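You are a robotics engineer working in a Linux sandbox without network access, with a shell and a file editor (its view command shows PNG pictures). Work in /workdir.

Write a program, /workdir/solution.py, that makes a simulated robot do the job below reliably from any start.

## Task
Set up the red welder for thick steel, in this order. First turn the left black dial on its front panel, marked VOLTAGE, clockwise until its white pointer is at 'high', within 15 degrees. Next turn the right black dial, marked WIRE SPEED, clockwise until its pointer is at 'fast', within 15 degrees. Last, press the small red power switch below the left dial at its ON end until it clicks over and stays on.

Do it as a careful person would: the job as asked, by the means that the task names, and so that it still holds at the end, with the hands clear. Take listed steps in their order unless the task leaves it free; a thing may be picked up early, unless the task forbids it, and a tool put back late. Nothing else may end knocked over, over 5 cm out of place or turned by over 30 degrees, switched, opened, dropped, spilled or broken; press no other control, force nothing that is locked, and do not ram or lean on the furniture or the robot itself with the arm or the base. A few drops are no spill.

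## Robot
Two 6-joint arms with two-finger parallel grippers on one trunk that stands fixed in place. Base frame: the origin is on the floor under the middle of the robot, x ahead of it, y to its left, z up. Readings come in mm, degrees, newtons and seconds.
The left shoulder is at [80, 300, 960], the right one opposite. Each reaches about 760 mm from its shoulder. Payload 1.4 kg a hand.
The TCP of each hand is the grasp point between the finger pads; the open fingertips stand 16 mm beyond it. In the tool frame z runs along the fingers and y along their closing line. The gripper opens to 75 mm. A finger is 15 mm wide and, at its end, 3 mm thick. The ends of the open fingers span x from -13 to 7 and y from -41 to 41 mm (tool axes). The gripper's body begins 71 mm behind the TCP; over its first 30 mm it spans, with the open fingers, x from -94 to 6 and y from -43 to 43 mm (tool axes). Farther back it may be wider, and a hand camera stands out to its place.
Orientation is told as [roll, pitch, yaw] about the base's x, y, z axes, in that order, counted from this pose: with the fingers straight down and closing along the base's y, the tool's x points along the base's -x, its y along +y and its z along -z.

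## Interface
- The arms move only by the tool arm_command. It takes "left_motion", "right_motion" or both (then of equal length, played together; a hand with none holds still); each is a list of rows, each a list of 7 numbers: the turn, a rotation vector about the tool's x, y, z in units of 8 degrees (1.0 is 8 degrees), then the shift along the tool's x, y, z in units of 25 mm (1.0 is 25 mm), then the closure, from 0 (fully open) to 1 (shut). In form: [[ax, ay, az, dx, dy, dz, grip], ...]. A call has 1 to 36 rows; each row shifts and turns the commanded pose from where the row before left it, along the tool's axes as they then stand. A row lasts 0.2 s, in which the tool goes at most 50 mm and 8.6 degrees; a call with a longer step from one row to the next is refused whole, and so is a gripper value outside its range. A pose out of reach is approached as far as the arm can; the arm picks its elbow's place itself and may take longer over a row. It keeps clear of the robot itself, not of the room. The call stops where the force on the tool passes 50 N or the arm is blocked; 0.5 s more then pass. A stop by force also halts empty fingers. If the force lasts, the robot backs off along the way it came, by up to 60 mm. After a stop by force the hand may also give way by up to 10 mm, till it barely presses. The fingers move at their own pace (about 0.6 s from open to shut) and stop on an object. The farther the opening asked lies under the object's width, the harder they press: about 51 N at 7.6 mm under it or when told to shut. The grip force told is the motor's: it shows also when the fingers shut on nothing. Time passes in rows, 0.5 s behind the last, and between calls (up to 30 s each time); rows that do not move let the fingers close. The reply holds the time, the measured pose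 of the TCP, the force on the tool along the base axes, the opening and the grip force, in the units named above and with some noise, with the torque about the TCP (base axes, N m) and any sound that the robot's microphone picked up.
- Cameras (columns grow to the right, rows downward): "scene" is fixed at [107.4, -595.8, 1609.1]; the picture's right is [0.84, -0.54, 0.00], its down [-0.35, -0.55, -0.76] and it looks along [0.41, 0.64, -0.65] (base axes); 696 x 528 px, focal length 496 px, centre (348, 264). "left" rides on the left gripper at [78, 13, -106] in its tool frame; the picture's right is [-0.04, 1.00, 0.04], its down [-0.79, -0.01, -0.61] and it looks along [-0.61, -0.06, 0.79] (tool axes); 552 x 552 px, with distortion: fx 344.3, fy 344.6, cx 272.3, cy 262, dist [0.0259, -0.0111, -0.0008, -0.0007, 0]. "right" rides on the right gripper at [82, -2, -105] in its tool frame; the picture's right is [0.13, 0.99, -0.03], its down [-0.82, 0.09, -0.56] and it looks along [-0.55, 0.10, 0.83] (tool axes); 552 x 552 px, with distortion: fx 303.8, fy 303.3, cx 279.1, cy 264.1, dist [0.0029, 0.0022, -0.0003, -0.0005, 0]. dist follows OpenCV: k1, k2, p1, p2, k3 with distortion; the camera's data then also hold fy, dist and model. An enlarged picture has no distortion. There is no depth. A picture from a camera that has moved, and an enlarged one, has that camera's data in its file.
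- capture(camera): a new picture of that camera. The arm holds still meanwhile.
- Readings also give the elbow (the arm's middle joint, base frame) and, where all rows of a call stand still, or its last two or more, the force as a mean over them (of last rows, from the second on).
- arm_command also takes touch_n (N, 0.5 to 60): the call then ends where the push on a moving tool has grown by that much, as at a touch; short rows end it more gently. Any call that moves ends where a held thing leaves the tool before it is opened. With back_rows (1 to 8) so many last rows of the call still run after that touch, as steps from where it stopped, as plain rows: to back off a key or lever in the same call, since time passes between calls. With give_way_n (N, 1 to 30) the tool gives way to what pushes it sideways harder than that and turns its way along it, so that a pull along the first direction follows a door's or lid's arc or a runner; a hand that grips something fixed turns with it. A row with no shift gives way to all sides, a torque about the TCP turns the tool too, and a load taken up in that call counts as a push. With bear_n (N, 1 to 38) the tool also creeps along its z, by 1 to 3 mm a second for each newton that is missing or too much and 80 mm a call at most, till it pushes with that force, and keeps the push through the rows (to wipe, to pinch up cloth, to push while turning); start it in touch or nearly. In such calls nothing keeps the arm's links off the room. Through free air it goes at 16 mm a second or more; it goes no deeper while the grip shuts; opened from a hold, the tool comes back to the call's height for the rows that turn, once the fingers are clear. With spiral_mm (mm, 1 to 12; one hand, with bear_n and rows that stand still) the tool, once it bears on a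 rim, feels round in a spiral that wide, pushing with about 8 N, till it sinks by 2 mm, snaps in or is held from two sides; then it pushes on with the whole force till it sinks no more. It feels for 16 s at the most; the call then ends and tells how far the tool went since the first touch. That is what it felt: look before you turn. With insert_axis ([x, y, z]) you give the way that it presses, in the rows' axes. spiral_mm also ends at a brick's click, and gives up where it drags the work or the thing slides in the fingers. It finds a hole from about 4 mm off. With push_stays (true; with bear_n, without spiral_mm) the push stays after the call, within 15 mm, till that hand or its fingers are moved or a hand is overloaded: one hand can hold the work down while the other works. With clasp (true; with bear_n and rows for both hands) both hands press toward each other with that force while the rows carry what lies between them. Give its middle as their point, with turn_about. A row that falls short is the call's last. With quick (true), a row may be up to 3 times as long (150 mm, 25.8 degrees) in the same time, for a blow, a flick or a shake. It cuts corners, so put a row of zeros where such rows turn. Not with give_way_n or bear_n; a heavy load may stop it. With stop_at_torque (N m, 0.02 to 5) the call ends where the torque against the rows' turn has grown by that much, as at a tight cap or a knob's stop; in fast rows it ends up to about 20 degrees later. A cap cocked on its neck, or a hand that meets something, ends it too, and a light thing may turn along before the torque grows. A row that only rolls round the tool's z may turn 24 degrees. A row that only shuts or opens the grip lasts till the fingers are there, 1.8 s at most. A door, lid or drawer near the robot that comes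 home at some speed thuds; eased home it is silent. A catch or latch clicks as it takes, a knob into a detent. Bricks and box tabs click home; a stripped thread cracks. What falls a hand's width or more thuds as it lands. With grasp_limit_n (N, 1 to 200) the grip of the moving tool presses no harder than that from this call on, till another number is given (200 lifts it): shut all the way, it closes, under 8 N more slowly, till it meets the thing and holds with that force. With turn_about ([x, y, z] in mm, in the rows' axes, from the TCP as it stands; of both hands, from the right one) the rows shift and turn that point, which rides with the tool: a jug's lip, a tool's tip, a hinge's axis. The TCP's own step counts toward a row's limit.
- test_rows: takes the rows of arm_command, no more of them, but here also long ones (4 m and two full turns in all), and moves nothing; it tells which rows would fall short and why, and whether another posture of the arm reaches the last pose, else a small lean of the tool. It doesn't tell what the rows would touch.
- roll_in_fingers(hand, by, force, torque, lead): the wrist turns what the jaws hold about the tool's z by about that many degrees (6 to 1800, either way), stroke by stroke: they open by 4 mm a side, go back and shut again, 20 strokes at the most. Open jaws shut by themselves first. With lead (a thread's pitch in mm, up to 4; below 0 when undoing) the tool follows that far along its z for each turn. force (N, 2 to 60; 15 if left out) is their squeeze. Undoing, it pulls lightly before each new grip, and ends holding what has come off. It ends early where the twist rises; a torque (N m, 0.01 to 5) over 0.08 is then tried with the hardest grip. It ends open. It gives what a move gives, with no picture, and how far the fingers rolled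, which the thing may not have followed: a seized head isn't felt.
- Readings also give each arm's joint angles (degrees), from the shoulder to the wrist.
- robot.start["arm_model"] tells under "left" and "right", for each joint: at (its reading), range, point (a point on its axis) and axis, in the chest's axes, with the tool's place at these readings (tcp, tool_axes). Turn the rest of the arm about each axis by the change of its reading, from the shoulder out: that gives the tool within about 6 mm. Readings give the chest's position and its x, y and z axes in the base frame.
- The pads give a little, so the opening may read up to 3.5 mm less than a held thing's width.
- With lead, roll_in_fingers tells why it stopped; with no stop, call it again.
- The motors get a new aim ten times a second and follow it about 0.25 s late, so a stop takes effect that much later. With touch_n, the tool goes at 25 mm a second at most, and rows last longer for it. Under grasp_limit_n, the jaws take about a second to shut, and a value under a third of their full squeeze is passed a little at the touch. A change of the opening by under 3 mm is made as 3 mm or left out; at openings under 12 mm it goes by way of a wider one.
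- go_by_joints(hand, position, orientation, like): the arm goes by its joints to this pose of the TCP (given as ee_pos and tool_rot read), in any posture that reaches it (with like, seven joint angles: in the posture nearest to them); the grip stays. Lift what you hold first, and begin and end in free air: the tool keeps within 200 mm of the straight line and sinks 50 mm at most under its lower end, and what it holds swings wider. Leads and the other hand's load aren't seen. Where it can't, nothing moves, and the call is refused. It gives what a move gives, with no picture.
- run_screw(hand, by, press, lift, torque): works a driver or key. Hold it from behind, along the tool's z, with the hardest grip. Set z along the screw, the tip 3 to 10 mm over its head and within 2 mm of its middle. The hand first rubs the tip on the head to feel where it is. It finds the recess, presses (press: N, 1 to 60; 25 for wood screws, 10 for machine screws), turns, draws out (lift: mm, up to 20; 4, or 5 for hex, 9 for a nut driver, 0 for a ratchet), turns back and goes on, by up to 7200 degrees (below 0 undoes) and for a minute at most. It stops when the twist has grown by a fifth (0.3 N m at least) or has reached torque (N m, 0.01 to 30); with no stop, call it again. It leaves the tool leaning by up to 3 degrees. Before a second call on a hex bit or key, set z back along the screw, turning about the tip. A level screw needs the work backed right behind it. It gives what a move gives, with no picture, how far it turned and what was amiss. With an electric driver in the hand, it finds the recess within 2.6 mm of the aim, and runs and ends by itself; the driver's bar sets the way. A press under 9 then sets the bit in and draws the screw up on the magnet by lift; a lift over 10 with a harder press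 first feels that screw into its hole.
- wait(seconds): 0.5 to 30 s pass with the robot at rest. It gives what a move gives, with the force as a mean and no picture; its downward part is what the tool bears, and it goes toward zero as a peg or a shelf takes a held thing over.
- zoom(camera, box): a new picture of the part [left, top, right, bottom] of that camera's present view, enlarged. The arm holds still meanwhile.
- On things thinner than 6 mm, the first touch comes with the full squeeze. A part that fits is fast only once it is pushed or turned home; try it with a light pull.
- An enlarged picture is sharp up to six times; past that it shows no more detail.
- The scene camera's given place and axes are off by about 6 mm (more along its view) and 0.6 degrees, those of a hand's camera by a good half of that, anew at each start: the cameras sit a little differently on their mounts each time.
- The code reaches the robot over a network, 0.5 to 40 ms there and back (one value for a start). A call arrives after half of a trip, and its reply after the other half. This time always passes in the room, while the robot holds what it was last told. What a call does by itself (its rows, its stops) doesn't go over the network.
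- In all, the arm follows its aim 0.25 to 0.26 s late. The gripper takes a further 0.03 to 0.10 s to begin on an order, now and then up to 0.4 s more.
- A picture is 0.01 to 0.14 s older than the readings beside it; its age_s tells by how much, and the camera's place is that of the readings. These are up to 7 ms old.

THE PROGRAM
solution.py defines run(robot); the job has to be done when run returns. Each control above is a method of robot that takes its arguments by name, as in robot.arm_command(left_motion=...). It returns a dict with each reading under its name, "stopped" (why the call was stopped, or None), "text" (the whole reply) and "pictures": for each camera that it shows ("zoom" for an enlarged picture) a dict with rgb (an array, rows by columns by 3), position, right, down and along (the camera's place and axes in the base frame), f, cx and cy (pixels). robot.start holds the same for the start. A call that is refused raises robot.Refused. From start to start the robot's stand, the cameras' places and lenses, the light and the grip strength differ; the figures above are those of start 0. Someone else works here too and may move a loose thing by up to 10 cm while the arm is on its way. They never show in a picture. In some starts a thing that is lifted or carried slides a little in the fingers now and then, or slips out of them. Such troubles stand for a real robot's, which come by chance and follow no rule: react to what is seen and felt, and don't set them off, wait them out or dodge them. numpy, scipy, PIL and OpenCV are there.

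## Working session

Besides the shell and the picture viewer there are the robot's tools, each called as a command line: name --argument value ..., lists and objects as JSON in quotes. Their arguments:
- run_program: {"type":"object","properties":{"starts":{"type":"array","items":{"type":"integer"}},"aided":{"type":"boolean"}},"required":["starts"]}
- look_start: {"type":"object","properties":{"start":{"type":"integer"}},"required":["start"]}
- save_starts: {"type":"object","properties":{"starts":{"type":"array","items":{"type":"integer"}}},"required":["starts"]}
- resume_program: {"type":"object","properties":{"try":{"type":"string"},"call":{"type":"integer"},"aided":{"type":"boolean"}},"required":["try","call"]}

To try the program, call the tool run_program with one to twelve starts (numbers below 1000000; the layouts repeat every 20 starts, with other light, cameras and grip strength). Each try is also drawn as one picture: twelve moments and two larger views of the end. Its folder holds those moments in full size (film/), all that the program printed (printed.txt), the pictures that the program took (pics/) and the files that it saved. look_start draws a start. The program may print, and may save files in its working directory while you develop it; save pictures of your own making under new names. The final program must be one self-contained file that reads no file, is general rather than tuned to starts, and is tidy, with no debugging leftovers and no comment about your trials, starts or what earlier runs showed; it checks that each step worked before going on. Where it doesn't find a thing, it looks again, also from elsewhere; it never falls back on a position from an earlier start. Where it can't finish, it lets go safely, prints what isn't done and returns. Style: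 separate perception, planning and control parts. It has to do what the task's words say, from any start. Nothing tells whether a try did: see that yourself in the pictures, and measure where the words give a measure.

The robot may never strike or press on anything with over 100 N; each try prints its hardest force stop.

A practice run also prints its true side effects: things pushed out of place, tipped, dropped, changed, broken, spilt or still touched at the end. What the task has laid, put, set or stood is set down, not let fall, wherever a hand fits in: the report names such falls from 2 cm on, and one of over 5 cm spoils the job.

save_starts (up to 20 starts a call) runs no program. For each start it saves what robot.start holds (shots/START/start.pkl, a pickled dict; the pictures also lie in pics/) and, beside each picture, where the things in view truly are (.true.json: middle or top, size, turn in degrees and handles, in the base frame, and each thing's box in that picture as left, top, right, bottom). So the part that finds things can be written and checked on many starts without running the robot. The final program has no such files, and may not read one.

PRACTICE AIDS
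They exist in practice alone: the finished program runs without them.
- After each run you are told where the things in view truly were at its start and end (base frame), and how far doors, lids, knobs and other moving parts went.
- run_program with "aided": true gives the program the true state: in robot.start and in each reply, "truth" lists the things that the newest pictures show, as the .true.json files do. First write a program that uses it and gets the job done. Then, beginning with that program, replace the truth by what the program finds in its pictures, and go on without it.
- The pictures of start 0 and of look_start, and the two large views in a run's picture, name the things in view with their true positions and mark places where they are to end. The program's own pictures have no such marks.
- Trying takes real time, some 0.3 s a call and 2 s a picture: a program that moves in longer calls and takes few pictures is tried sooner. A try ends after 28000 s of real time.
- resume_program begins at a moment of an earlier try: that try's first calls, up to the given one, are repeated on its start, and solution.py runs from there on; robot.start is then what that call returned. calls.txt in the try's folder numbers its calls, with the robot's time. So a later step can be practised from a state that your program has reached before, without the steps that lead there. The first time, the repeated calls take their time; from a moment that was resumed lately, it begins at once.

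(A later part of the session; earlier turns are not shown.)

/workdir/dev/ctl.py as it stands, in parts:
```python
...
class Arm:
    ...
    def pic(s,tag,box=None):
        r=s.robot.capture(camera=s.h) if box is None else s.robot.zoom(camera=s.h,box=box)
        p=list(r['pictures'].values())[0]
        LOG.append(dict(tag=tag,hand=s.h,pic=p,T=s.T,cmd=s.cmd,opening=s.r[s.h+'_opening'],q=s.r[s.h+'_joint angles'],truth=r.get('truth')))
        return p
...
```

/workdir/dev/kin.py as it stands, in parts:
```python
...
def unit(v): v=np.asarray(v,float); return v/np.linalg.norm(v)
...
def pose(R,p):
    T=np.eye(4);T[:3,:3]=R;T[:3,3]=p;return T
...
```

run_program --starts '[0]' --aided true

```text
start 0: the program ran to its end; ended at 53 s after 56 calls; force stops 0; side effects: none; picture: runs/004_start0/film.png
truly, at the start (base frame, mm): voltage dial middle [698.0, 70.0, 1094.0], turned to -30.0 degrees (shut -90.0, open 90.0); wire speed dial middle [711.0, -36.0, 1094.0], turned to 40.0 degrees (shut -120.0, open 120.0); welder power switch middle [704.0, 75.0, 1002.0], turned to -12.0 degrees (shut -12.0, open 12.0); vice screw bar middle [400.0, -234.0, 901.0], turned to 0.0 degrees (shut 0.0, open 200.0); vice jaw middle [472.0, -225.0, 925.0], slid to 0.0 (shut 0.0, open 78.0); magnetic earth clamp middle [578.0, 280.0, 889.0], turned -83.0 degrees; earth lead middle [427.0, 153.0, 669.0]; short steel tube middle [646.0, 458.0, 915.0], turned -131.0 degrees; short steel tube middle [726.0, 513.0, 915.0], turned -94.0 degrees; white spirit bottle middle [678.0, -171.0, 975.0], turned -20.0 degrees; steel practice plate middle [654.0, 602.0, 859.0], turned -81.0 degrees; sanding block middle [799.0, 381.0, 871.0], turned 26.0 degrees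; lid middle [678.0, -171.0, 1085.0], turned -20.0 degrees
truly, at the end (base frame, mm): voltage dial middle [698.0, 70.0, 1094.0], turned to -30.0 degrees (shut -90.0, open 90.0); wire speed dial middle [711.0, -36.0, 1094.0], turned to 40.0 degrees (shut -120.0, open 120.0); welder power switch middle [704.0, 75.0, 1002.0], turned to -12.0 degrees (shut -12.0, open 12.0); vice screw bar middle [400.0, -234.0, 901.0], turned to 0.0 degrees (shut 0.0, open 200.0); vice jaw middle [472.0, -225.0, 925.0], slid to 0.0 (shut 0.0, open 78.0); lid middle [678.0, -171.0, 1085.0], turned -20.0 degrees
truly, parts that move: voltage dial turns from -90 (shut) to 90 (open) degrees: -30 at the start, -30 to -30 on the way, -30 at the end; wire speed dial turns from -120 (shut) to 120 (open) degrees: 40 at the start, 40 to 40 on the way, 40 at the end; welder power switch turns from -12 (shut) to 12 (open) degrees: -12 at the start, -12 to -12 on the way, -12 at the end; vice screw bar turns from 0 (shut) to 200 (open) degrees: 0 at the start, 0 to 0 on the way, 0 at the end; vice jaw slides from 0 (shut) to 78 (open) mm: 0 at the start, 0 to 0 on the way, 0 at the end; wire spool door turns from 0 (shut) to 90 (open) degrees: 0 at the start, 0 to 0 on the way, 0 at the end; gas valve turns from 0 (shut) to 180 (open) degrees: 0 at the start, 0 to 0 on the way, 0 at the end; flow gauge needle turns from -120 (shut) to 120 (open) degrees: -120 at the start, -120 to -120 on the way, -120 at the end
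8, 90.4, -0.3] None {}
up2 right t 32.2 pos [ 304.8 -299.6 1194.4] err [-1.2  0.1 -5.6] rot [-0.   1.1  0.2] F [-1.4, -1.3, -6.1] M [0.07, 0.01, 0.11] op 74.9 0.0 q [0.1, -17.7, 0.0, 73.9, 79.9, 89.9, -0.1] None {}
look right t 33.7 pos [ 337.9 -202.3 1196. ] err [-2.1 -2.3 -4. ] rot [-0.4  0.9 -0.6] F [-1.8, -1.6, -4.8] M [0.01, 0.12, -0.04] op 74.9 0.0 q [14.4, -13.3, 0.0, 74.4, 70.8, 78.7, -9.8] None {}
zero right t 34.4 pos [ 337.8 -202.1 1196. ] err [-2.2 -2.1 -4. ] rot [-0.4  0.9 -0.6] F [0.2, -2.1, -2.5] M [-0.01, 0.07, -0.05] op 74.9 0.0 q [14.4, -13.3, 0.0, 74.4, 70.8, 78.7, -9.8] None {}
look right t 35.5 pos [ 339.3 -200.9 1151.4] err [-0.7 -0.9  1.4] rot [ 0.5 -0.7 -0.1] F [-2.1, 0.4, -0.9] M [0.04, 0.01, -0.03] op 74.9 0.0 q [16.8, -6.3, 0.0, 73.6, 77.7, 82.4, -10.6] None {}
front right t 37.8 pos [ 488.4  -13.4 1075.8] err [-0.8 -3.4  1.8] rot [0.1 0.  0.3] F [4.3, 2.6, 3.6] M [-0.08, 0.14, 0.11] op 74.9 0.1 q [39.6, 25.7, 0.0, 61.8, 47.3, 114.1, 22.3] None {}
front2 right t 39.1 pos [ 591.9  -38.4 1096.3] err [-32.8   8.8   2.3] rot [ 0.7  0.2 -0.3] F [-3.1, -1.2, 1.5] M [0.03, -0.1, -0.05] op 74.9 0.1 q [30.3, 51.5, 0.0, 16.2, 59.7, 108.7, 14.7] None {'right hand out of reach, approached as far as the arm can': 'row 4 (row 4: the arm is stretched; short by 5.0 mm and 0.0 degrees)'}
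pre right t 40.7 pos [ 595.7  -39.5 1083.9] err [-29.    7.7 -10.1] rot [-0.4  1.8  0.1] F [3.4, 1.6, 2.0] M [-0.05, 0.1, 0.01] op 74.9 0.0 q [32.9, 23.6, 0.0, 95.4, -27.0, 115.8, 0.7] None {}
pre2 right t 41.5 pos [ 622.6  -34.5 1092.9] err [-36.9   8.4  -1.1] rot [0.4 0.6 0.1] F [-10.3, -4.7, -1.9] M [0.08, -0.08, -0.04] op 74.9 0.0 q [31.6, 28.7, 0.0, 87.1, -25.2, 114.5, 0.7] None {}
pre3 right t 43.7 pos [ 626.7  -37.4 1091.5] err [-32.8   5.5  -2.5] rot [ 0.2  1.2 -0.1] F [1.9, 0.4, 2.3] M [-0.02, 0.13, 0.03] op 74.9 0.0 q [35.0, 33.5, 0.0, 83.5, -25.7, 118.1, -54.1] None {}
pre4 right t 47.5 pos [ 629.1  -31.6 1081.5] err [-30.4  11.3 -12.5] rot [-0.6  1.9  0.1] F [3.8, 2.9, -1.7] M [-0.07, -0.03, -0.03] op 74.9 0.1 q [27.4, 28.7, 0.0, 92.6, -29.2, 110.3, 55.5] None {}
pre5 right t 49.6 pos [ 626.7  -37.5 1093.2] err [-32.8   5.4  -0.8] rot [ 0.5  0.7 -0.1] F [-5.5, -2.8, -0.8] M [0.14, -0.09, 0.02] op 0.0 39.9 q [31.1, 29.1, 0.0, 86.3, -24.6, 114.2, 0.9] None {}
look right t 52.5 pos [ 310.7 -241.1 1199.1] err [-29.3   8.9  -0.9] rot [-0.2  0.9 -0.2] F [-1.2, 2.2, -4.2] M [0.0, -0.09, -0.08] op 74.9 0.1 q [3.5, -17.8, 0.0, 75.5, 76.4, 70.3, -17.8] None {}
```

```bash
cd /workdir && cut -c1-330 runs/004_start0/printed.txt | head -20; ls runs/004_start0; cat > dev/mont.py <<'EOF'
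import pickle,sys,cv2,numpy as np
def mont(ims,tags,out,cols=4,size=None):
    g=[]
    for im,t in zip(ims,tags):
        im=np.ascontiguousarray(im).copy()
        if im.ndim==2: im=cv2.cvtColor(im,cv2.COLOR_GRAY2RGB)
        if size: im=cv2.resize(im,size,interpolation=cv2.INTER_AREA)
        cv2.putText(im,str(t),(5,20),0,.6,(255,255,0),2); g.append(im)
    while len(g)%cols: g.append(g[0]*0)
    cv2.imwrite(out,np.vstack([np.hstack(g[i:i+cols]) for i in range(0,len(g),cols)])[...,::-1])
if __name__=='__main__':
    L=pickle.load(open(sys.argv[1]+'/log.pkl','rb'))
    L=L[int(sys.argv[2]):int(sys.argv[3])]
    mont([l['pic']['rgb'] for l in L],[l['tag'] for l in L],'pics/m.png',size=(480,480))
EOF
python3 dev/mont.py runs/004_start0 0 12
```

```text
start left t 0.0 pos [393.4 300.6 894.2] err [0. 0. 0.] rot [0. 0. 0.] F [-0.4, 1.0, 0.2] M [-0.01, 0.0, 0.01] op 74.9 0.0 q [-0.3, 26.3, 0.0, 92.0, 62.6, 89.5, -0.3] None {'arm_model': {'left': {'at': [-0.33, 26.28, 0.0, 91.95, 62.64, 89.48, -0.28], 'range': [[-148.0, 173.0], [-88.0, 118.0], [0.0, 0.0], [2.0, 175.0], [-88.0, 88
zero left t 0.8 pos [393.3 300.8 894.2] err [-0.1  0.2  0. ] rot [0. 0. 0.] F [-0.8, 1.0, -1.0] M [0.02, -0.01, 0.02] op 74.9 0.1 q [-0.4, 26.3, 0.0, 92.0, 62.6, 89.5, -0.3] None {}
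zero left t 1.5 pos [393.3 300.8 894.2] err [-0.1  0.2  0. ] rot [0. 0. 0.] F [0.1, 0.6, -0.2] M [-0.02, 0.01, 0.0] op 74.9 0.1 q [-0.4, 26.3, 0.0, 92.0, 62.6, 89.5, -0.3] None {}
up left t 2.8 pos [392.6 300.9 992.7] err [-0.8  0.3 -7.3] rot [-0.   0.8  0. ] F [-1.3, -0.2, -2.5] M [0.02, -0.04, 0.0] op 74.9 0.1 q [-0.4, 25.5, 0.0, 70.7, 85.5, 89.5, -0.3] None {}
zero left t 3.5 pos [392.7 300.9 992.7] err [-0.7  0.3 -7.3] rot [-0.   0.8  0. ] F [0.2, 0.2, -1.0] M [0.02, -0.03, 0.03] op 74.9 0.0 q [-0.4, 25.5, 0.0, 70.7, 85.5, 89.5, -0.3] None {}
zero left t 4.2 pos [392.7 300.9 992.7] err [-0.7  0.3 -7.3] rot [-0.   0.8  0. ] F [0.0, -0.5, -1.1] M [-0.01, -0.01, -0.01] op 74.9 0.0 q [-0.4, 25.5, 0.0, 70.7, 85.5, 89.5, -0.3] None {}
up2 left t 6.2 pos [ 393.4  301.7 1196.1] err [ 0.   1.1 -3.9] rot [ 0.1  0.6 -0. ] F [3.3, -1.0, 6.5] M [0.0, 0.13, 0.05] op 74.9 0.1 q [-0.3, -1.2, 0.0, 61.2, 75.6, 89.8, -0.3] None {}
look left t 7.8 pos [ 339.9  202.  1199.4] err [-0.1  2.  -0.6] rot [-0.   0.6  0.4] F [1.0, 1.3, 2.6] M [0.02, 0.06, -0.04] op 74.9 0.1 q [14.1, -12.8, 0.0, 73.5, 70.8, 78.1, -10.0] None {}
zero left t 8.5 pos [ 340.2  201.3 1199.4] err [ 0.2  1.3 -0.6] rot [0.  0.4 0.2] F [1.3, 0.3, 3.0] M [0.01, 0.1, 0.04] op 74.9 0.1 q [14.2, -12.8, 0.0, 73.5, 70.8, 78.0, -10.2] None {}
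look left t 9.6 pos [ 341.4  201.6 1152.6] err [1.4 1.6 2.6] rot [-0.5 -1.1  0.1] F [2.3, 1.3, 3.2] M [-0.08, -0.02, -0.07] op 74.9 0.0 q [16.5, -6.2, 0.0, 73.3, 77.4, 82.2, -10.9] None {}
front left t 11.7 pos [ 485.6   -9.  1081.9] err [-3.6  1.   7.9] rot [-0.7 -0.1 -0.4] F [-5.1, 6.9, -4.8] M [-0.05, 0.01, -0.04] op 74.9 0.0 q [44.3, 39.7, 0.0, 36.2, 66.7, 126.1, 38.6] None {}
front2 left t 12.8 pos [ 551.2   29.4 1085.9] err [-60.5 -29.4  -8.1] rot [-0.4  2.1  0.3] F [-3.4, 2.4, -2.5] M [0.03, -0.02, 0.1] op 74.9 0.1 q [36.3, 49.1, 0.0, 20.5, 66.7, 123.3, 30.0] None {'left hand out of reach, approached as far as the arm can': "row 3 (row 3: the arm can't take that pose from this posture; short by 11.
pre left t 14.4 pos [ 555.3   27.1 1080.3] err [-56.4 -31.7 -13.7] rot [-0.5  2.5 -0.3] F [5.9, -5.4, 0.8] M [0.04, 0.06, -0.05] op 74.9 0.1 q [41.3, 23.4, 0.0, 95.5, -25.1, 137.9, 3.0] None {}
pre2 left t 15.1 pos [ 583.5   32.7 1086.7] err [-63.  -30.4  -7.3] rot [-1.1  1.5  0. ] F [-6.1, 3.4, -1.1] M [-0.06, -0.07, 0.08] op 74.9 0.0 q [38.5, 27.1, 0.0, 89.5, -24.2, 135.5, 2.7] None {}
pre3 left t 17.3 pos [ 588.1   30.2 1075.6] err [-58.4 -32.9 -18.4] rot [ 0.4  2.9 -0.1] F [-0.2, -1.1, -0.9] M [0.02, -0.01, 0.0] op 74.9 0.0 q [35.2, 24.6, 0.0, 99.1, -29.9, 132.1, 56.8] None {}
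pre4 left t 21.0 pos [ 587.3   34.1 1082.7] err [-59.2 -29.  -11.3] rot [-0.3  2.4 -0.1] F [-3.1, 4.4, -0.1] M [0.01, 0.1, -0.02] op 74.9 0.2 q [41.2, 34.4, 0.0, 82.7, -23.5, 138.0, -52.3] None {}
pre5 left t 23.2 pos [ 588.4   29.5 1077. ] err [-58.1 -33.6 -17. ] rot [ 0.2  2.7 -0.1] F [6.8, -5.9, 0.5] M [0.04, 0.04, 0.03] op 0.0 34.9 q [38.5, 28.9, 0.0, 88.1, -23.2, 135.3, 2.2] None {}
look left t 26.1 pos [ 288.4  219.9 1198.6] err [-51.6 -30.1  -1.4] rot [-0.3  2.4  0.1] F [-2.2, -2.1, -6.3] M [0.0, -0.12, 0.12] op 74.9 0.1 q [11.4, -20.6, 0.0, 76.8, 77.3, 75.5, -11.4] None {}
start right t 0.0 pos [ 306.  -299.7  884.2] err [0. 0. 0.] rot [0. 0. 0.] F [-0.8, -0.6, -0.5] M [-0.01, 0.01, 0.0] op 74.9 0.2 q [0.3, 7.9, 0.0, 118.4, 53.5, 90.4, -0.2] None {'arm_model': {'left': {'at': [-0.33, 26.28, 0.0, 91.95, 62.64, 89.48, -0.28], 'range': [[-148.0, 173.0], [-88.0, 118.0], [0.0, 0.0], [2.0, 175.0], [-88.
zero right t 26.8 pos [ 306.  -299.6  884.2] err [0.  0.1 0. ] rot [0. 0. 0.] F [0.2, 0.4, -0.6] M [0.01, 0.0, -0.01] op 74.9 0.2 q [0.4, 7.9, 0.0, 118.4, 53.5, 90.4, -0.2] None {}
calls.txt
film
film.png
log.pkl
pics
printed.txt
solution.py
```

View /workdir/pics/m.png

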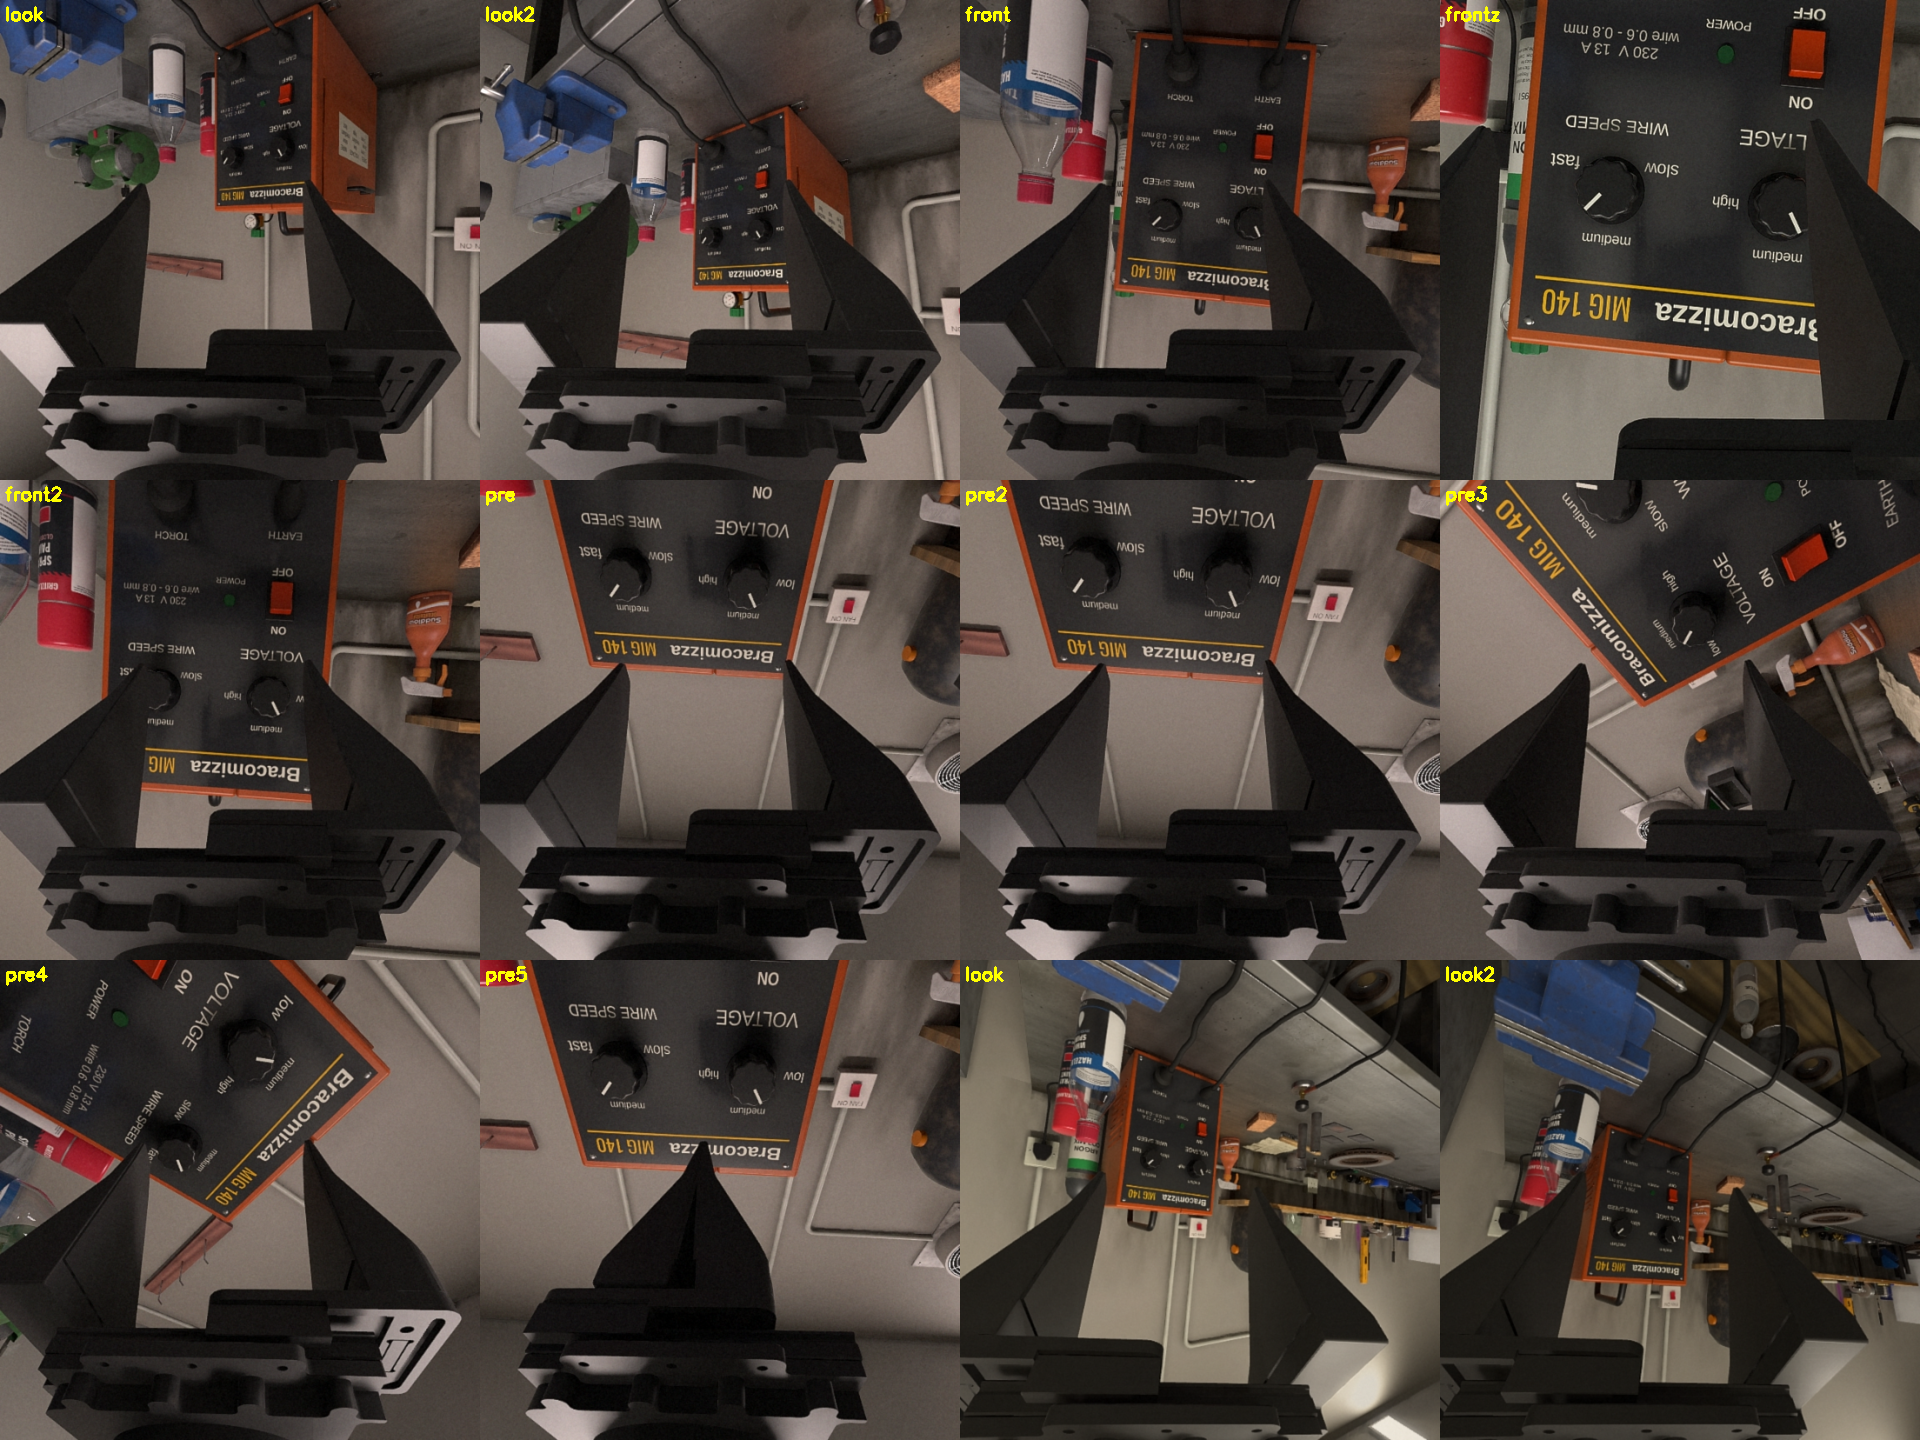

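```bash
cd /workdir && python3 -c "
import cv2,PIL,scipy,numpy;from PIL import ImageFont,features
print(cv2.__version__,PIL.__version__,scipy.__version__,numpy.__version__,features.check('freetype2'),ImageFont.load_default(20))"
cat > dev/t3.py <<'EOF'
import pickle,sys,json,cv2
sys.path.insert(0,'dev')
from kin import *
p=json.load(open('runs/002_start1/pics/001_zoom.json')); im=cv2.imread('runs/002_start1/pics/001_zoom.png')
v=np.array([702.,109,1186]);w=np.array([694.,-7,1186]); s=np.linalg.norm(w-v)/110
r=unit(w-v); o=(v+w)/2
K=np.array([[p['f'],0,p['cx']],[0,p['f'],p['cy']],[0,0,1]]);R=np.array([p['right'],p['down'],p['along']])
k=4
H=K@R@np.column_stack([r*s/k,np.array([0,0,-1])*s/k,o-r*s*120+np.array([0,0,110*s])-p['position']])
out=cv2.warpPerspective(im,H,(240*k,360*k),flags=cv2.WARP_INVERSE_MAP|cv2.INTER_CUBIC)
cv2.imwrite('pics/rect0.png',out)
g=cv2.morphologyEx(out[...,1],cv2.MORPH_TOPHAT,np.ones((21,21),np.uint8))
m=(g>45).astype(np.uint8)
n,lab,st,c=cv2.connectedComponentsWithStats(cv2.morphologyEx(m,cv2.MORPH_CLOSE,np.ones((3,17),np.uint8)))
for x,y,w_,h,a in st[1:]:
    if a>60: print((x/k-120,y/k-110,(x+w_)/k-120,(y+h)/k-110))
EOF
python3 dev/t3.py
```

```text
4.12.0 12.3.0 1.16.1 2.3.5 True <PIL.ImageFont.FreeTypeFont object at 0x7fc5c651f770>
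(np.float64(-105.0), np.float64(-96.5), np.float64(-26.0), np.float64(-95.25))
(np.float64(-20.25), np.float64(-96.5), np.float64(87.75), np.float64(-94.75))
(np.float64(99.75), np.float64(-87.5), np.float64(113.0), np.float64(-86.5))
(np.float64(119.25), np.float64(-84.5), np.float64(120.0), np.float64(-20.5))
(np.float64(-95.5), np.float64(-84.0), np.float64(-89.25), np.float64(-80.5))
(np.float64(103.5), np.float64(-84.0), np.float64(109.25), np.float64(-80.25))
(np.float64(-9.5), np.float64(-75.75), np.float64(-5.75), np.float64(-72.75))
(np.float64(42.5), np.float64(-75.25), np.float64(68.5), np.float64(-58.5))
(np.float64(-84.5), np.float64(-74.75), np.float64(26.75), np.float64(-60.0))
(np.float64(73.75), np.float64(-75.0), np.float64(99.0), np.float64(-58.5))
(np.float64(-91.25), np.float64(-53.0), np.float64(105.5), np.float64(-50.5))
(np.float64(-63.5), np.float64(-27.75), np.float64(-32.0), np.float64(-20.0))
(np.float64(46.0), np.float64(-27.5), np.float64(77.5), np.float64(-20.0))
(np.float64(-92.0), np.float64(3.75), np.float64(-75.0), np.float64(12.75))
(np.float64(-20.25), np.float64(3.5), np.float64(-3.25), np.float64(13.0))
(np.float64(-46.25), np.float64(7.5), np.float64(-32.75), np.float64(9.5))
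(np.float64(66.75), np.float64(7.5), np.float64(78.5), np.float64(9.5))
(np.float64(-51.5), np.float64(9.25), np.float64(-39.5), np.float64(24.25))
(np.float64(60.0), np.float64(11.0), np.float64(64.5), np.float64(13.5))
(np.float64(75.0), np.float64(12.0), np.float64(86.0), np.float64(24.75))
(np.float64(20.0), np.float64(19.75), np.float64(41.75), np.float64(28.75))
(np.float64(89.25), np.float64(20.5), np.float64(102.5), np.float64(29.0))
(np.float64(-79.5), np.float64(44.75), np.float64(-16.75), np.float64(55.5))
(np.float64(28.5), np.float64(46.0), np.float64(95.0), np.float64(54.5))
(np.float64(-60.25), np.float64(70.75), np.float64(-45.25), np.float64(79.0))
(np.float64(-65.0), np.float64(85.0), np.float64(-40.25), np.float64(86.0))
(np.float64(40.5), np.float64(94.0), np.float64(65.25), np.float64(101.75))
(np.float64(71.25), np.float64(94.0), np.float64(90.0), np.float64(101.75))
(np.float64(-57.25), np.float64(102.5), np.float64(-38.0), np.float64(103.75))
(np.float64(27.5), np.float64(104.5), np.float64(101.75), np.float64(112.5))
(np.float64(-16.75), np.float64(116.75), np.float64(11.75), np.float64(123.0))
(np.float64(-62.75), np.float64(127.0), np.float64(-42.5), np.float64(135.25))
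(np.float64(40.5), np.float64(155.0), np.float64(73.5), np.float64(163.0))
(np.float64(-68.5), np.float64(161.0), np.float64(-36.5), np.float64(169.0))
(np.float64(-95.5), np.float64(217.0), np.float64(-88.75), np.float64(224.25))
(np.float64(105.0), np.float64(217.25), np.float64(108.75), np.float64(220.0))
(np.float64(105.0), np.float64(221.5), np.float64(109.5), np.float64(225.0))
(np.float64(-120.0), np.float64(226.25), np.float64(-110.0), np.float64(228.0))
```

View /workdir/pics/rect0.png

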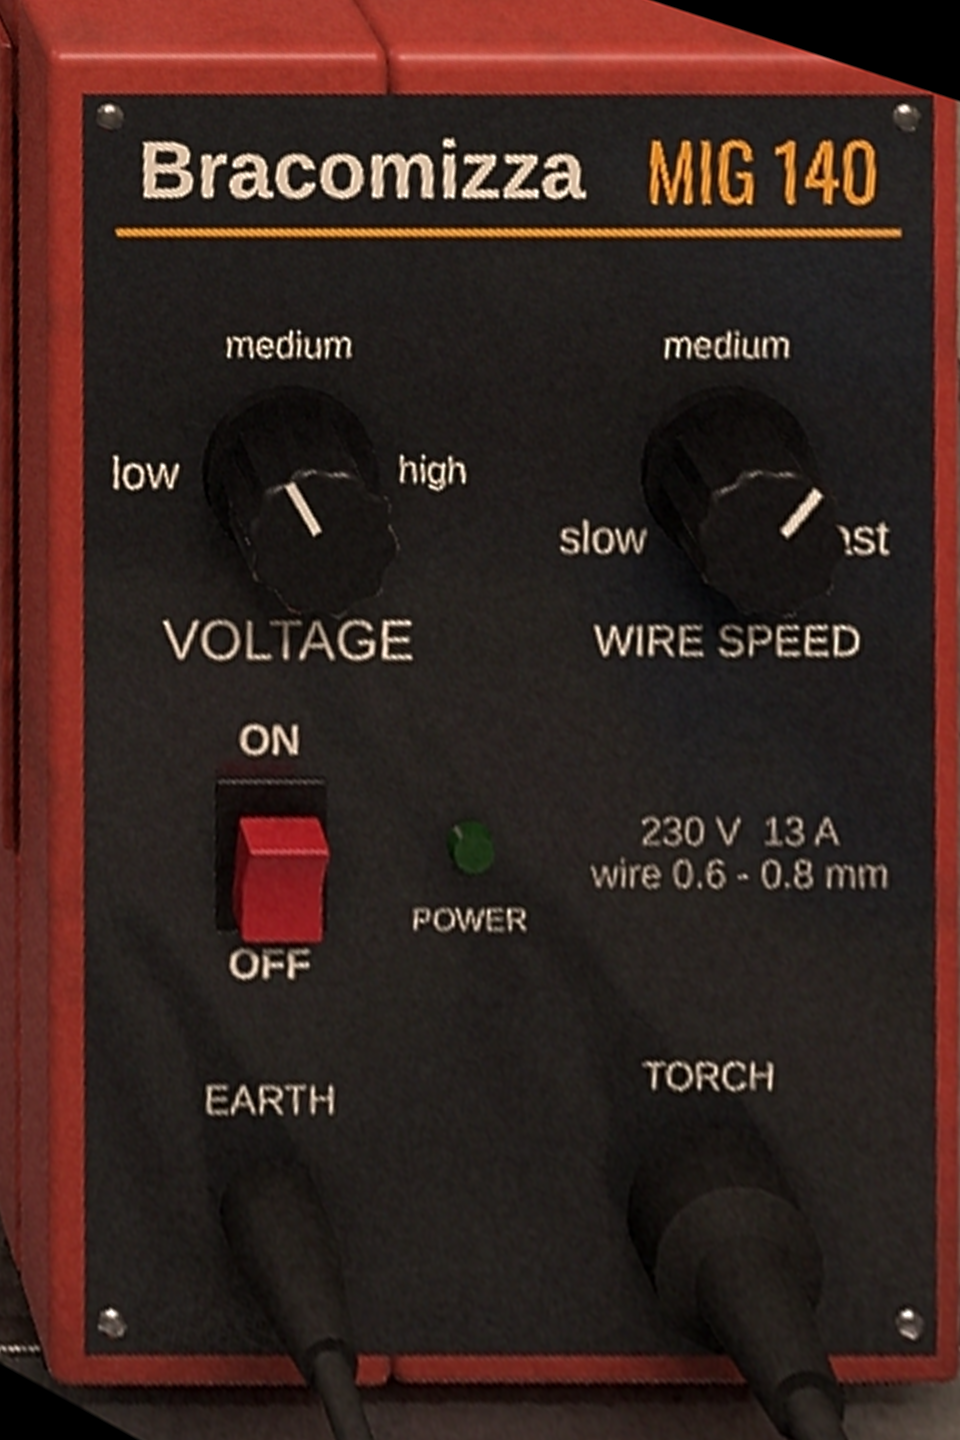

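```bash
cd /workdir && cat > dev/t4.py <<'EOF'
import cv2,numpy as np
from PIL import Image,ImageDraw,ImageFont
from scipy.optimize import minimize
W=[("Bracomizza",-84.5,-75.75,26.75,-60),("MIG",42.5,-75.25,68.5,-58.5),("140",73.75,-75,99,-58.5),("medium",-63.5,-27.75,-32,-20),("medium",46,-27.5,77.5,-20),
("low",-92,3.75,-75,12.75),("high",-20.25,3.5,-3.25,13),("slow",20,19.75,41.75,28.75),("fast",84.5,19.75,102.5,29),("VOLTAGE",-79.5,44.75,-16.75,55.5),("WIRE",28.5,46,56,54.5),("SPEED",59.5,46,95,54.5),
("ON",-60.25,70.75,-45.25,79),("OFF",-62.75,127,-42.5,135.25),("POWER",-16.75,116.75,11.75,123),("230 V",40.5,94,65.25,101.75),("13 A",71.25,94,90,101.75),("wire 0.6",27.5,104.5,61.5,112.5),("0.8 mm",70.5,104.5,101.75,112.5),("EARTH",-68.5,161,-36.5,169),("TORCH",40.5,155,73.5,163)]
im=cv2.imread('pics/rect0.png')[...,1].astype(np.float32);k=4
def crop(a):
    x,y,w,h=cv2.boundingRect((a>100).astype(np.uint8));return a[y:y+h,x:x+w].astype(np.float32)
def pil(t,b=0):
    I=Image.new('L',(900,160));ImageDraw.Draw(I).text((10,10),t,255,ImageFont.load_default(100),stroke_width=b);return crop(np.array(I))
def her(t,b=8):
    a=np.zeros((200,1000),np.uint8);cv2.putText(a,t,(10,120),cv2.FONT_HERSHEY_SIMPLEX,3,255,b,cv2.LINE_AA);return crop(a)
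imb=cv2.GaussianBlur(im,(0,0),1.5)
for t,x0,y0,x1,y1 in W:
    o=[]
    for f in(pil,her,lambda t:pil(t,3)):
        g=cv2.resize(f(t),(round((x1-x0)*k),round((y1-y0)*k)),interpolation=cv2.INTER_AREA)
        g=cv2.GaussianBlur(np.pad(g,8),(0,0),2)
        X,Y=int((x0+120)*k)-8,int((y0+110)*k)-8
        r=cv2.matchTemplate(imb[Y-10:Y+g.shape[0]+10,X-10:X+g.shape[1]+10],g,cv2.TM_CCOEFF_NORMED)
        _,m,_,l=cv2.minMaxLoc(r);o.append((round(m,2),l[0]-10,l[1]-10))
    q=110/109.5
    print(f'    ("{t}", {((x0+x1)/2-7)*q:.1f}, {((y0+y1)/2-8.25)*q:.1f}, {(x1-x0)*q:.1f}, {(y1-y0)*q:.1f}),  #',o)
EOF
python3 dev/t4.py
```

```text
    ("Bracomizza", -36.0, -76.5, 111.8, 15.8),  # [(0.56, 0, 1), (0.77, 1, -1), (0.77, 1, 1)]
    ("MIG", 48.7, -75.5, 26.1, 16.8),  # [(0.87, 0, 0), (0.88, 1, -1), (0.87, 0, 0)]
    ("140", 79.7, -75.3, 25.4, 16.6),  # [(0.91, -1, -1), (0.84, 0, -1), (0.89, -1, -1)]
    ("medium", -55.0, -32.3, 31.6, 7.8),  # [(0.86, 0, -1), (0.92, 0, -2), (0.9, 0, -1)]
    ("medium", 55.0, -32.1, 31.6, 7.5),  # [(0.86, 0, -1), (0.92, 0, -2), (0.91, 0, -1)]
    ("low", -90.9, 0.0, 17.1, 9.0),  # [(0.93, 1, -1), (0.78, -1, -2), (0.94, 1, -1)]
    ("high", -18.8, 0.0, 17.1, 9.5),  # [(0.85, 0, 0), (0.85, 0, -1), (0.92, 0, 0)]
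    ("slow", 24.0, 16.1, 21.8, 9.0),  # [(0.92, 1, -1), (0.85, -1, -1), (0.92, 1, 0)]
    ("fast", 86.9, 16.2, 18.1, 9.3),  # [(0.64, -1, -1), (0.62, -1, -1), (0.61, 0, -1)]
    ("VOLTAGE", -55.4, 42.1, 63.0, 10.8),  # [(0.48, 1, -1), (0.8, 0, 0), (0.66, -1, -1)]
    ("WIRE", 35.4, 42.2, 27.6, 8.5),  # [(0.79, -3, 0), (0.88, 2, 0), (0.87, -3, 0)]
    ("SPEED", 70.6, 42.2, 35.7, 8.5),  # [(0.86, 1, 0), (0.84, -1, 0), (0.89, 1, 0)]
    ("ON", -60.0, 66.9, 15.1, 8.3),  # [(0.83, 0, 1), (0.89, 0, 0), (0.95, 0, 0)]
    ("OFF", -59.9, 123.4, 20.3, 8.3),  # [(0.84, 0, 0), (0.83, 2, 1), (0.9, 0, 0)]
    ("POWER", -9.5, 112.1, 28.6, 6.3),  # [(0.81, -1, 0), (0.9, -1, 1), (0.88, -1, 0)]
    ("230 V", 46.1, 90.0, 24.9, 7.8),  # [(0.91, -1, -1), (0.8, 0, 0), (0.9, -1, -1)]
    ("13 A", 74.0, 90.0, 18.8, 7.8),  # [(0.92, -1, 0), (0.66, 1, 0), (0.92, -1, 0)]
    ("wire 0.6", 37.7, 100.7, 34.2, 8.0),  # [(0.88, -1, -1), (0.7, -1, -1), (0.86, -1, 0)]
    ("0.8 mm", 79.5, 100.7, 31.4, 8.0),  # [(0.93, 0, 0), (0.8, 0, -1), (0.9, 0, 0)]
    ("EARTH", -59.8, 157.5, 32.1, 8.0),  # [(0.86, 1, 0), (0.93, 1, 0), (0.9, 1, 0)]
    ("TORCH", 50.2, 151.4, 33.2, 8.0),  # [(0.87, -1, 0), (0.88, 0, 0), (0.9, -1, 0)]
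```

```bash
cd /workdir && cat > dev/per.py <<'EOF'
import cv2
import numpy as np
from scipy.optimize import least_squares
from scipy.spatial.transform import Rotation as Rot
WORDS = [
    ("Braco", -62.5, -75.8, 59.0, 14.4),
    ("mizza", -6.0, -76.3, 58.0, 15.4),
    ("MIG", 48.7, -75.5, 26.1, 16.8),
    ("140", 79.7, -75.3, 25.4, 16.6),
    ("medium", -55.0, -32.3, 31.6, 7.8),
    ("medium", 55.0, -32.1, 31.6, 7.5),
    ("low", -90.9, 0.0, 17.1, 9.0),
    ("high", -18.8, 0.0, 17.1, 9.5),
    ("slow", 24.0, 16.1, 21.8, 9.0),
    ("fast", 86.9, 16.2, 18.1, 9.3),
    ("VOLTAGE", -55.4, 42.1, 63.0, 10.8),
    ("WIRE", 35.4, 42.2, 27.6, 8.5),
    ("SPEED", 70.6, 42.2, 35.7, 8.5),
    ("ON", -60.0, 66.9, 15.1, 8.3),
    ("OFF", -59.9, 123.4, 20.3, 8.3),
    ("POWER", -9.5, 112.1, 28.6, 6.3),
    ("230 V", 46.1, 90.0, 24.9, 7.8),
    ("0.8 mm", 79.5, 100.7, 31.4, 8.0),
    ("EARTH", -59.8, 157.5, 32.1, 8.0),
    ("TORCH", 50.2, 151.4, 33.2, 8.0),
]
def upose(R,p):
    T=np.eye(4);T[:3,:3]=R;T[:3,3]=p;return T
def apply(T,p): return np.asarray(p,float)@T[:3,:3].T+T[:3,3]
class View:
    def __init__(s,pic):
        s.rgb=np.asarray(pic['rgb']); s.grey=s.rgb[...,1].astype(np.float32)*.7+s.rgb[...,0].astype(np.float32)*.15+s.rgb[...,2].astype(np.float32)*.15
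        s.f=np.array([pic['f'],pic.get('fy',pic['f'])]); s.c=np.array([pic['cx'],pic['cy']])-.5
        s.dist=np.array(pic.get('dist',np.zeros(5)),float)
        s.pose=upose(Rot.from_matrix(np.column_stack([pic['right'],pic['down'],pic['along']])).as_matrix(),pic['position'])
    def pixels(s,P):
        z=np.maximum(P[...,2],1e-3); x=np.clip(P[...,0]/z,-2,2); y=np.clip(P[...,1]/z,-2,2)
        k1,k2,p1,p2,k3=s.dist; r2=np.minimum(x*x+y*y,2.5); g=1+r2*(k1+r2*(k2+r2*k3))
        return np.stack([x*g+2*p1*x*y+p2*(r2+2*x*x),y*g+p1*(r2+2*y*y)+2*p2*x*y],-1)*s.f+s.c
    def flatten(s,T,x0,y0,nx,ny,step,z=0.,img=None,border=0):
        x,y=np.meshgrid(x0+step*np.arange(nx),y0+step*np.arange(ny))
        uv=s.pixels(apply(T,np.stack([x,y,np.full_like(x,z,dtype=float)],-1))).astype(np.float32)
        return cv2.remap(s.grey if img is None else img,uv,None,cv2.INTER_LINEAR,borderMode=cv2.BORDER_CONSTANT,borderValue=border)
    def inside(s,uv): return np.all((uv>=1)&(uv<=np.array(s.grey.shape[::-1])-2),-1)
from functools import lru_cache
@lru_cache(None)
def lettering(t,w,h):
    a=np.zeros((200,1000),np.uint8);cv2.putText(a,t,(10,120),cv2.FONT_HERSHEY_SIMPLEX,3,255,9,cv2.LINE_AA)
    x,y,W,H=cv2.boundingRect((a>100).astype(np.uint8))
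    return cv2.resize(a[y:y+H,x:x+W].astype(np.float32)/255,(w,h),interpolation=cv2.INTER_AREA)
def peak(r):
    _,m,_,(x,y)=cv2.minMaxLoc(r)
    if not(0<x<r.shape[1]-1 and 0<y<r.shape[0]-1): return 0,np.array([x,y],float)
    f=lambda a,b,c:(a-c)/(2*(a-2*b+c)-1e-9)
    return m,np.array([x+f(*r[y,x-1:x+2]),y+f(*r[y-1:y+2,x])])
def match_words(v,T,reach,words=None):
    out=[];step=.4
    for i,(t,x,y,w,h) in enumerate(words or WORDS):
        cor=apply(T,[[x+a*w/2,y+b*h/2,0] for a in(-1,1) for b in(-1,1)])
        uv=v.pixels(cor)
        if cor[:,2].min()<20 or not v.inside(uv).all(): continue
        px=np.array([w/np.linalg.norm(uv[2]-uv[0]),h/np.linalg.norm(uv[1]-uv[0])])
        if px.max()>4: continue
        pad=int(2.5/step)
        g=np.pad(lettering(t,round(w/step),round(h/step)),pad)
        sg=np.hypot(.6*px,.6)/step
        g=cv2.GaussianBlur(g,(0,0),sg[0],sigmaY=sg[1])
        n=int(reach/step); ny,nx=g.shape[0]+2*n,g.shape[1]+2*n
        im=v.flatten(T,x-step*(nx-1)/2,y-step*(ny-1)/2,nx,ny,step)
        im=cv2.GaussianBlur(im,(0,0),.6/step)
        m,p=peak(cv2.matchTemplate(im,g,cv2.TM_CCOEFF_NORMED))
        if m>.6:
            d=(p-n)*step
            out.append((i,v.pixels(apply(T,[x+d[0],y+d[1],0])),m,px.mean()))
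    return out
def nudge(T,x): return T@upose(Rot.from_rotvec(x[:3]).as_matrix(),x[3:])
def fit_pose(v,T,M,soft):
    P=np.array([[*WORDS[m[0]][1:3],0] for m in M]);U=np.array([m[1] for m in M]);px=np.array([m[3] for m in M])
    wt=(px/np.hypot(.25,.25*px))[:,None]
    f=lambda x:np.r_[((v.pixels(apply(nudge(T,x),P))-U)*wt).ravel(),x[:3]/.1]
    r=least_squares(f,np.zeros(6),loss='cauchy',f_scale=soft,x_scale=[.01]*3+[1]*3)
    return nudge(T,r.x),np.linalg.norm(r.fun[:-3].reshape(-1,2),axis=1)
def refine(v,T,stages=((12,8),(5,3),(2.5,1.5))):
    for reach,soft in stages:
        M=match_words(v,T,reach)
        if len(M)<4: return None,[],[]
        T,e=fit_pose(v,T,M,soft)
    return T,[m for m,x in zip(M,e) if x<3],e[e<3]
def sketch(step):
    k=2;a=np.zeros((300*k,212*k),np.float32)
    for t,x,y,w,h in WORDS:
        g=lettering(t,round(w*k),round(h*k));X,Y=round((x-w/2+106)*k),round((y-h/2+94)*k)
        a[Y:Y+g.shape[0],X:X+g.shape[1]]=g
    a[33*k:35*k,8*k:204*k]=1
    return cv2.GaussianBlur(cv2.resize(a,None,fx=1/k/step,fy=1/k/step,interpolation=cv2.INTER_AREA),(0,0),1.)
def ink(v):
    g=np.log(cv2.GaussianBlur(v.grey,(0,0),.6)+20)
    k=int(v.f[0]/45)|1
    return np.clip(cv2.morphologyEx(g,cv2.MORPH_TOPHAT,np.ones((k,k),np.uint8))-.08,0,.6)
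UPRIGHT=np.array([[0,0,1.],[-1,0,0],[0,-1,0]])
def search(v,dists):
    step=4.;S=sketch(step);I=ink(v);C=[]
    toCam=np.linalg.inv(v.pose)
    for d in dists:
        J=cv2.GaussianBlur(I,(0,0),step*v.f[0]/d)
        centre=v.pose[:3,3]+v.pose[:3,:3]@np.array([*((np.array(v.grey.shape[::-1])*[.5,.35]-v.c)/v.f),1])*d
        n=int(min(d*v.grey.shape[0]/v.f[0],900)/step)+40
        for yaw in(-20,-10,0,10,20):
            for roll in(-5,0,5):
                T=toCam@upose(Rot.from_euler('xz',[roll,yaw],degrees=True).as_matrix()@UPRIGHT,centre)
                im=v.flatten(T,-n*step/2,-n*step/2,n,n,step,img=J)
                r=cv2.matchTemplate(im+np.indices(im.shape).sum(0).astype(np.float32)%2*.02,S,cv2.TM_CCOEFF_NORMED)
                _,m,_,(x,y)=cv2.minMaxLoc(r)
                C.append((m,T@upose(np.eye(3),[(x-n/2-.5)*step+106,(y-n/2-.5)*step+94,0]),d,yaw,roll))
    C.sort(key=lambda c:-c[0])
    best=(None,[],[])
    for c in C[:8]:
        r=refine(v,c[1])
        if len(r[1])>len(best[1]): best=r
        if len(r[1])>=12: break
    return best,C[0]
EOF
cat > dev/t5.py <<'EOF'
import pickle,sys,time
sys.path.insert(0,'dev')
from kin import *
from per import *
np.set_printoptions(precision=1,suppress=True,linewidth=200)
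L=pickle.load(open(sys.argv[1]+'/log.pkl','rb'))
B=None
for l in L:
    v=View(l['pic']);t0=time.time()
    if l['tag'].startswith('look'):
        (T,M,e),c=search(v,250*1.06**np.arange(20)); print(c[0],c[2:])
    else: T,M,e=refine(v,np.linalg.inv(v.pose)@B)
    if T is None: print(l['tag'],'fail');continue
    B=v.pose@T
    s=106.8/110;Ts=T.copy();Ts[:3,3]*=s;Bs=v.pose@Ts
    print(l['hand'],l['tag'],len(M),round(np.sqrt(np.mean(e**2)),2),Bs[:3,3],np.degrees(Rot.from_matrix(Bs[:3,:3]@UPRIGHT.T).as_rotvec()),round(time.time()-t0,2))
EOF
python3 dev/t5.py runs/004_start0
```

```text
0.8016737699508667 (np.float64(599.1395482749228), 10, 5)
left look 19 0.95 [ 709.9   12.4 1047.2] [2.5 2.8 4.9] 1.26
0.7703765630722046 (np.float64(635.0879211714183), 10, 5)
left look2 18 0.59 [ 707.6   10.3 1049.7] [2.4 3.  4.8] 1.32
front fail
frontz fail
front2 fail
pre fail
pre2 fail
pre3 fail
pre4 fail
pre5 fail
0.868552565574646 (np.float64(635.0879211714183), 0, 0)
right look 19 0.91 [ 719.2    0.8 1083.2] [0.1 1.3 4.7] 1.54
0.8211779594421387 (np.float64(713.5847882282058), 10, 0)
right look2 19 1.03 [ 720.5   -0.4 1085. ] [-0.6  1.   4.5] 1.5
front fail
frontz fail
right front2 18 1.23 [ 710.9   11.6 1091.1] [0.3 0.1 4.3] 0.07
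right pre 17 1.25 [ 713.1   17.5 1089. ] [2.  0.2 5. ] 0.07
right pre2 13 1.25 [ 714.8   16.3 1087.3] [2.1 0.6 4.7] 0.06
right pre3 18 1.41 [ 712.4   13.9 1090.5] [1.9 0.3 5.2] 0.07
right pre4 12 1.01 [ 715.5   19.7 1093.4] [2.2 0.6 4.9] 0.05
right pre5 13 1.24 [ 712.9   19.7 1088.5] [2.1 0.6 4.8] 0.06
```

```bash
cd /workdir && cat >> dev/per.py <<'EOF'
def track(v,T):
    best=refine(v,T)
    if len(best[1])>=10: return best
    step=3.;S=sketch(step);n=20;C=[]
    for sc in(.88,.92,.96,1,1.04,1.08,1.13):
        T1=T.copy();T1[:3,3]*=sc
        im=v.flatten(T1,-106-n*step+.5,-94-n*step+.5,(S.shape[1]+2*n)*3,(S.shape[0]+2*n)*3,1.,border=255)
        g=np.clip(cv2.morphologyEx(np.log(cv2.GaussianBlur(im,(0,0),.7)+20),cv2.MORPH_TOPHAT,np.ones((9,9),np.uint8))-.08,0,.6)
        g=cv2.GaussianBlur(cv2.resize(g,None,fx=1/3,fy=1/3,interpolation=cv2.INTER_AREA),(0,0),1.)
        _,m,_,(x,y)=cv2.minMaxLoc(cv2.matchTemplate(g,S,cv2.TM_CCOEFF_NORMED))
        C.append((m,T1@upose(np.eye(3),[(x-n)*step,(y-n)*step,0])))
    C.sort(key=lambda c:-c[0])
    for c in C[:3]:
        r=refine(v,c[1])
        if len(r[1])>len(best[1]): best=r
    return best
EOF
sed -i 's/else: T,M,e=refine(v,np/else: T,M,e=track(v,np/' dev/t5.py; python3 dev/t5.py runs/004_start0
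```

```text
0.8016737699508667 (np.float64(599.1395482749228), 10, 5)
left look 19 0.95 [ 709.9   12.4 1047.2] [2.5 2.8 4.9] 1.39
0.7703765630722046 (np.float64(635.0879211714183), 10, 5)
left look2 18 0.59 [ 707.6   10.3 1049.7] [2.4 3.  4.8] 1.37
left front 17 1.11 [ 722.8   22.2 1064.5] [5.2 2.8 5.8] 0.3
left frontz 15 1.17 [ 722.8   22.  1065. ] [5.2 2.8 6.1] 0.06
left front2 18 1.04 [ 711.1   22.1 1076.6] [4.1 2.4 5.3] 0.07
left pre 13 1.14 [ 735.2   18.9 1065.4] [4.8 2.5 6.5] 0.28
left pre2 12 1.43 [ 737.1   20.7 1064.6] [4.9 2.7 6.7] 0.05
left pre3 11 0.98 [ 737.3   16.  1064.7] [4.4 3.3 6.7] 0.05
left pre4 17 1.28 [ 735.6   21.2 1068.8] [5.  2.8 6.5] 0.06
left pre5 12 1.18 [ 736.8   20.7 1066. ] [4.7 2.7 6.7] 0.06
0.868552565574646 (np.float64(635.0879211714183), 0, 0)
right look 19 0.91 [ 719.2    0.8 1083.2] [0.1 1.3 4.7] 1.45
0.8211779594421387 (np.float64(713.5847882282058), 10, 0)
right look2 19 1.03 [ 720.5   -0.4 1085. ] [-0.6  1.   4.5] 1.33
right front 19 1.05 [ 712.1   10.9 1099. ] [ 0.3 -0.9  4.5] 0.31
right frontz 17 1.01 [ 712.    10.8 1099.1] [ 0.4 -1.   4.6] 0.07
right front2 18 1.23 [ 710.9   11.6 1091.1] [0.3 0.1 4.3] 0.08
right pre 17 1.25 [ 713.1   17.5 1089. ] [2.  0.2 5. ] 0.07
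right pre2 13 1.25 [ 714.8   16.3 1087.3] [2.1 0.6 4.7] 0.06
right pre3 18 1.41 [ 712.4   13.9 1090.5] [1.9 0.3 5.2] 0.08
right pre4 12 1.01 [ 715.5   19.7 1093.4] [2.2 0.6 4.9] 0.06
right pre5 13 1.24 [ 712.9   19.7 1088.5] [2.1 0.6 4.8] 0.06
```

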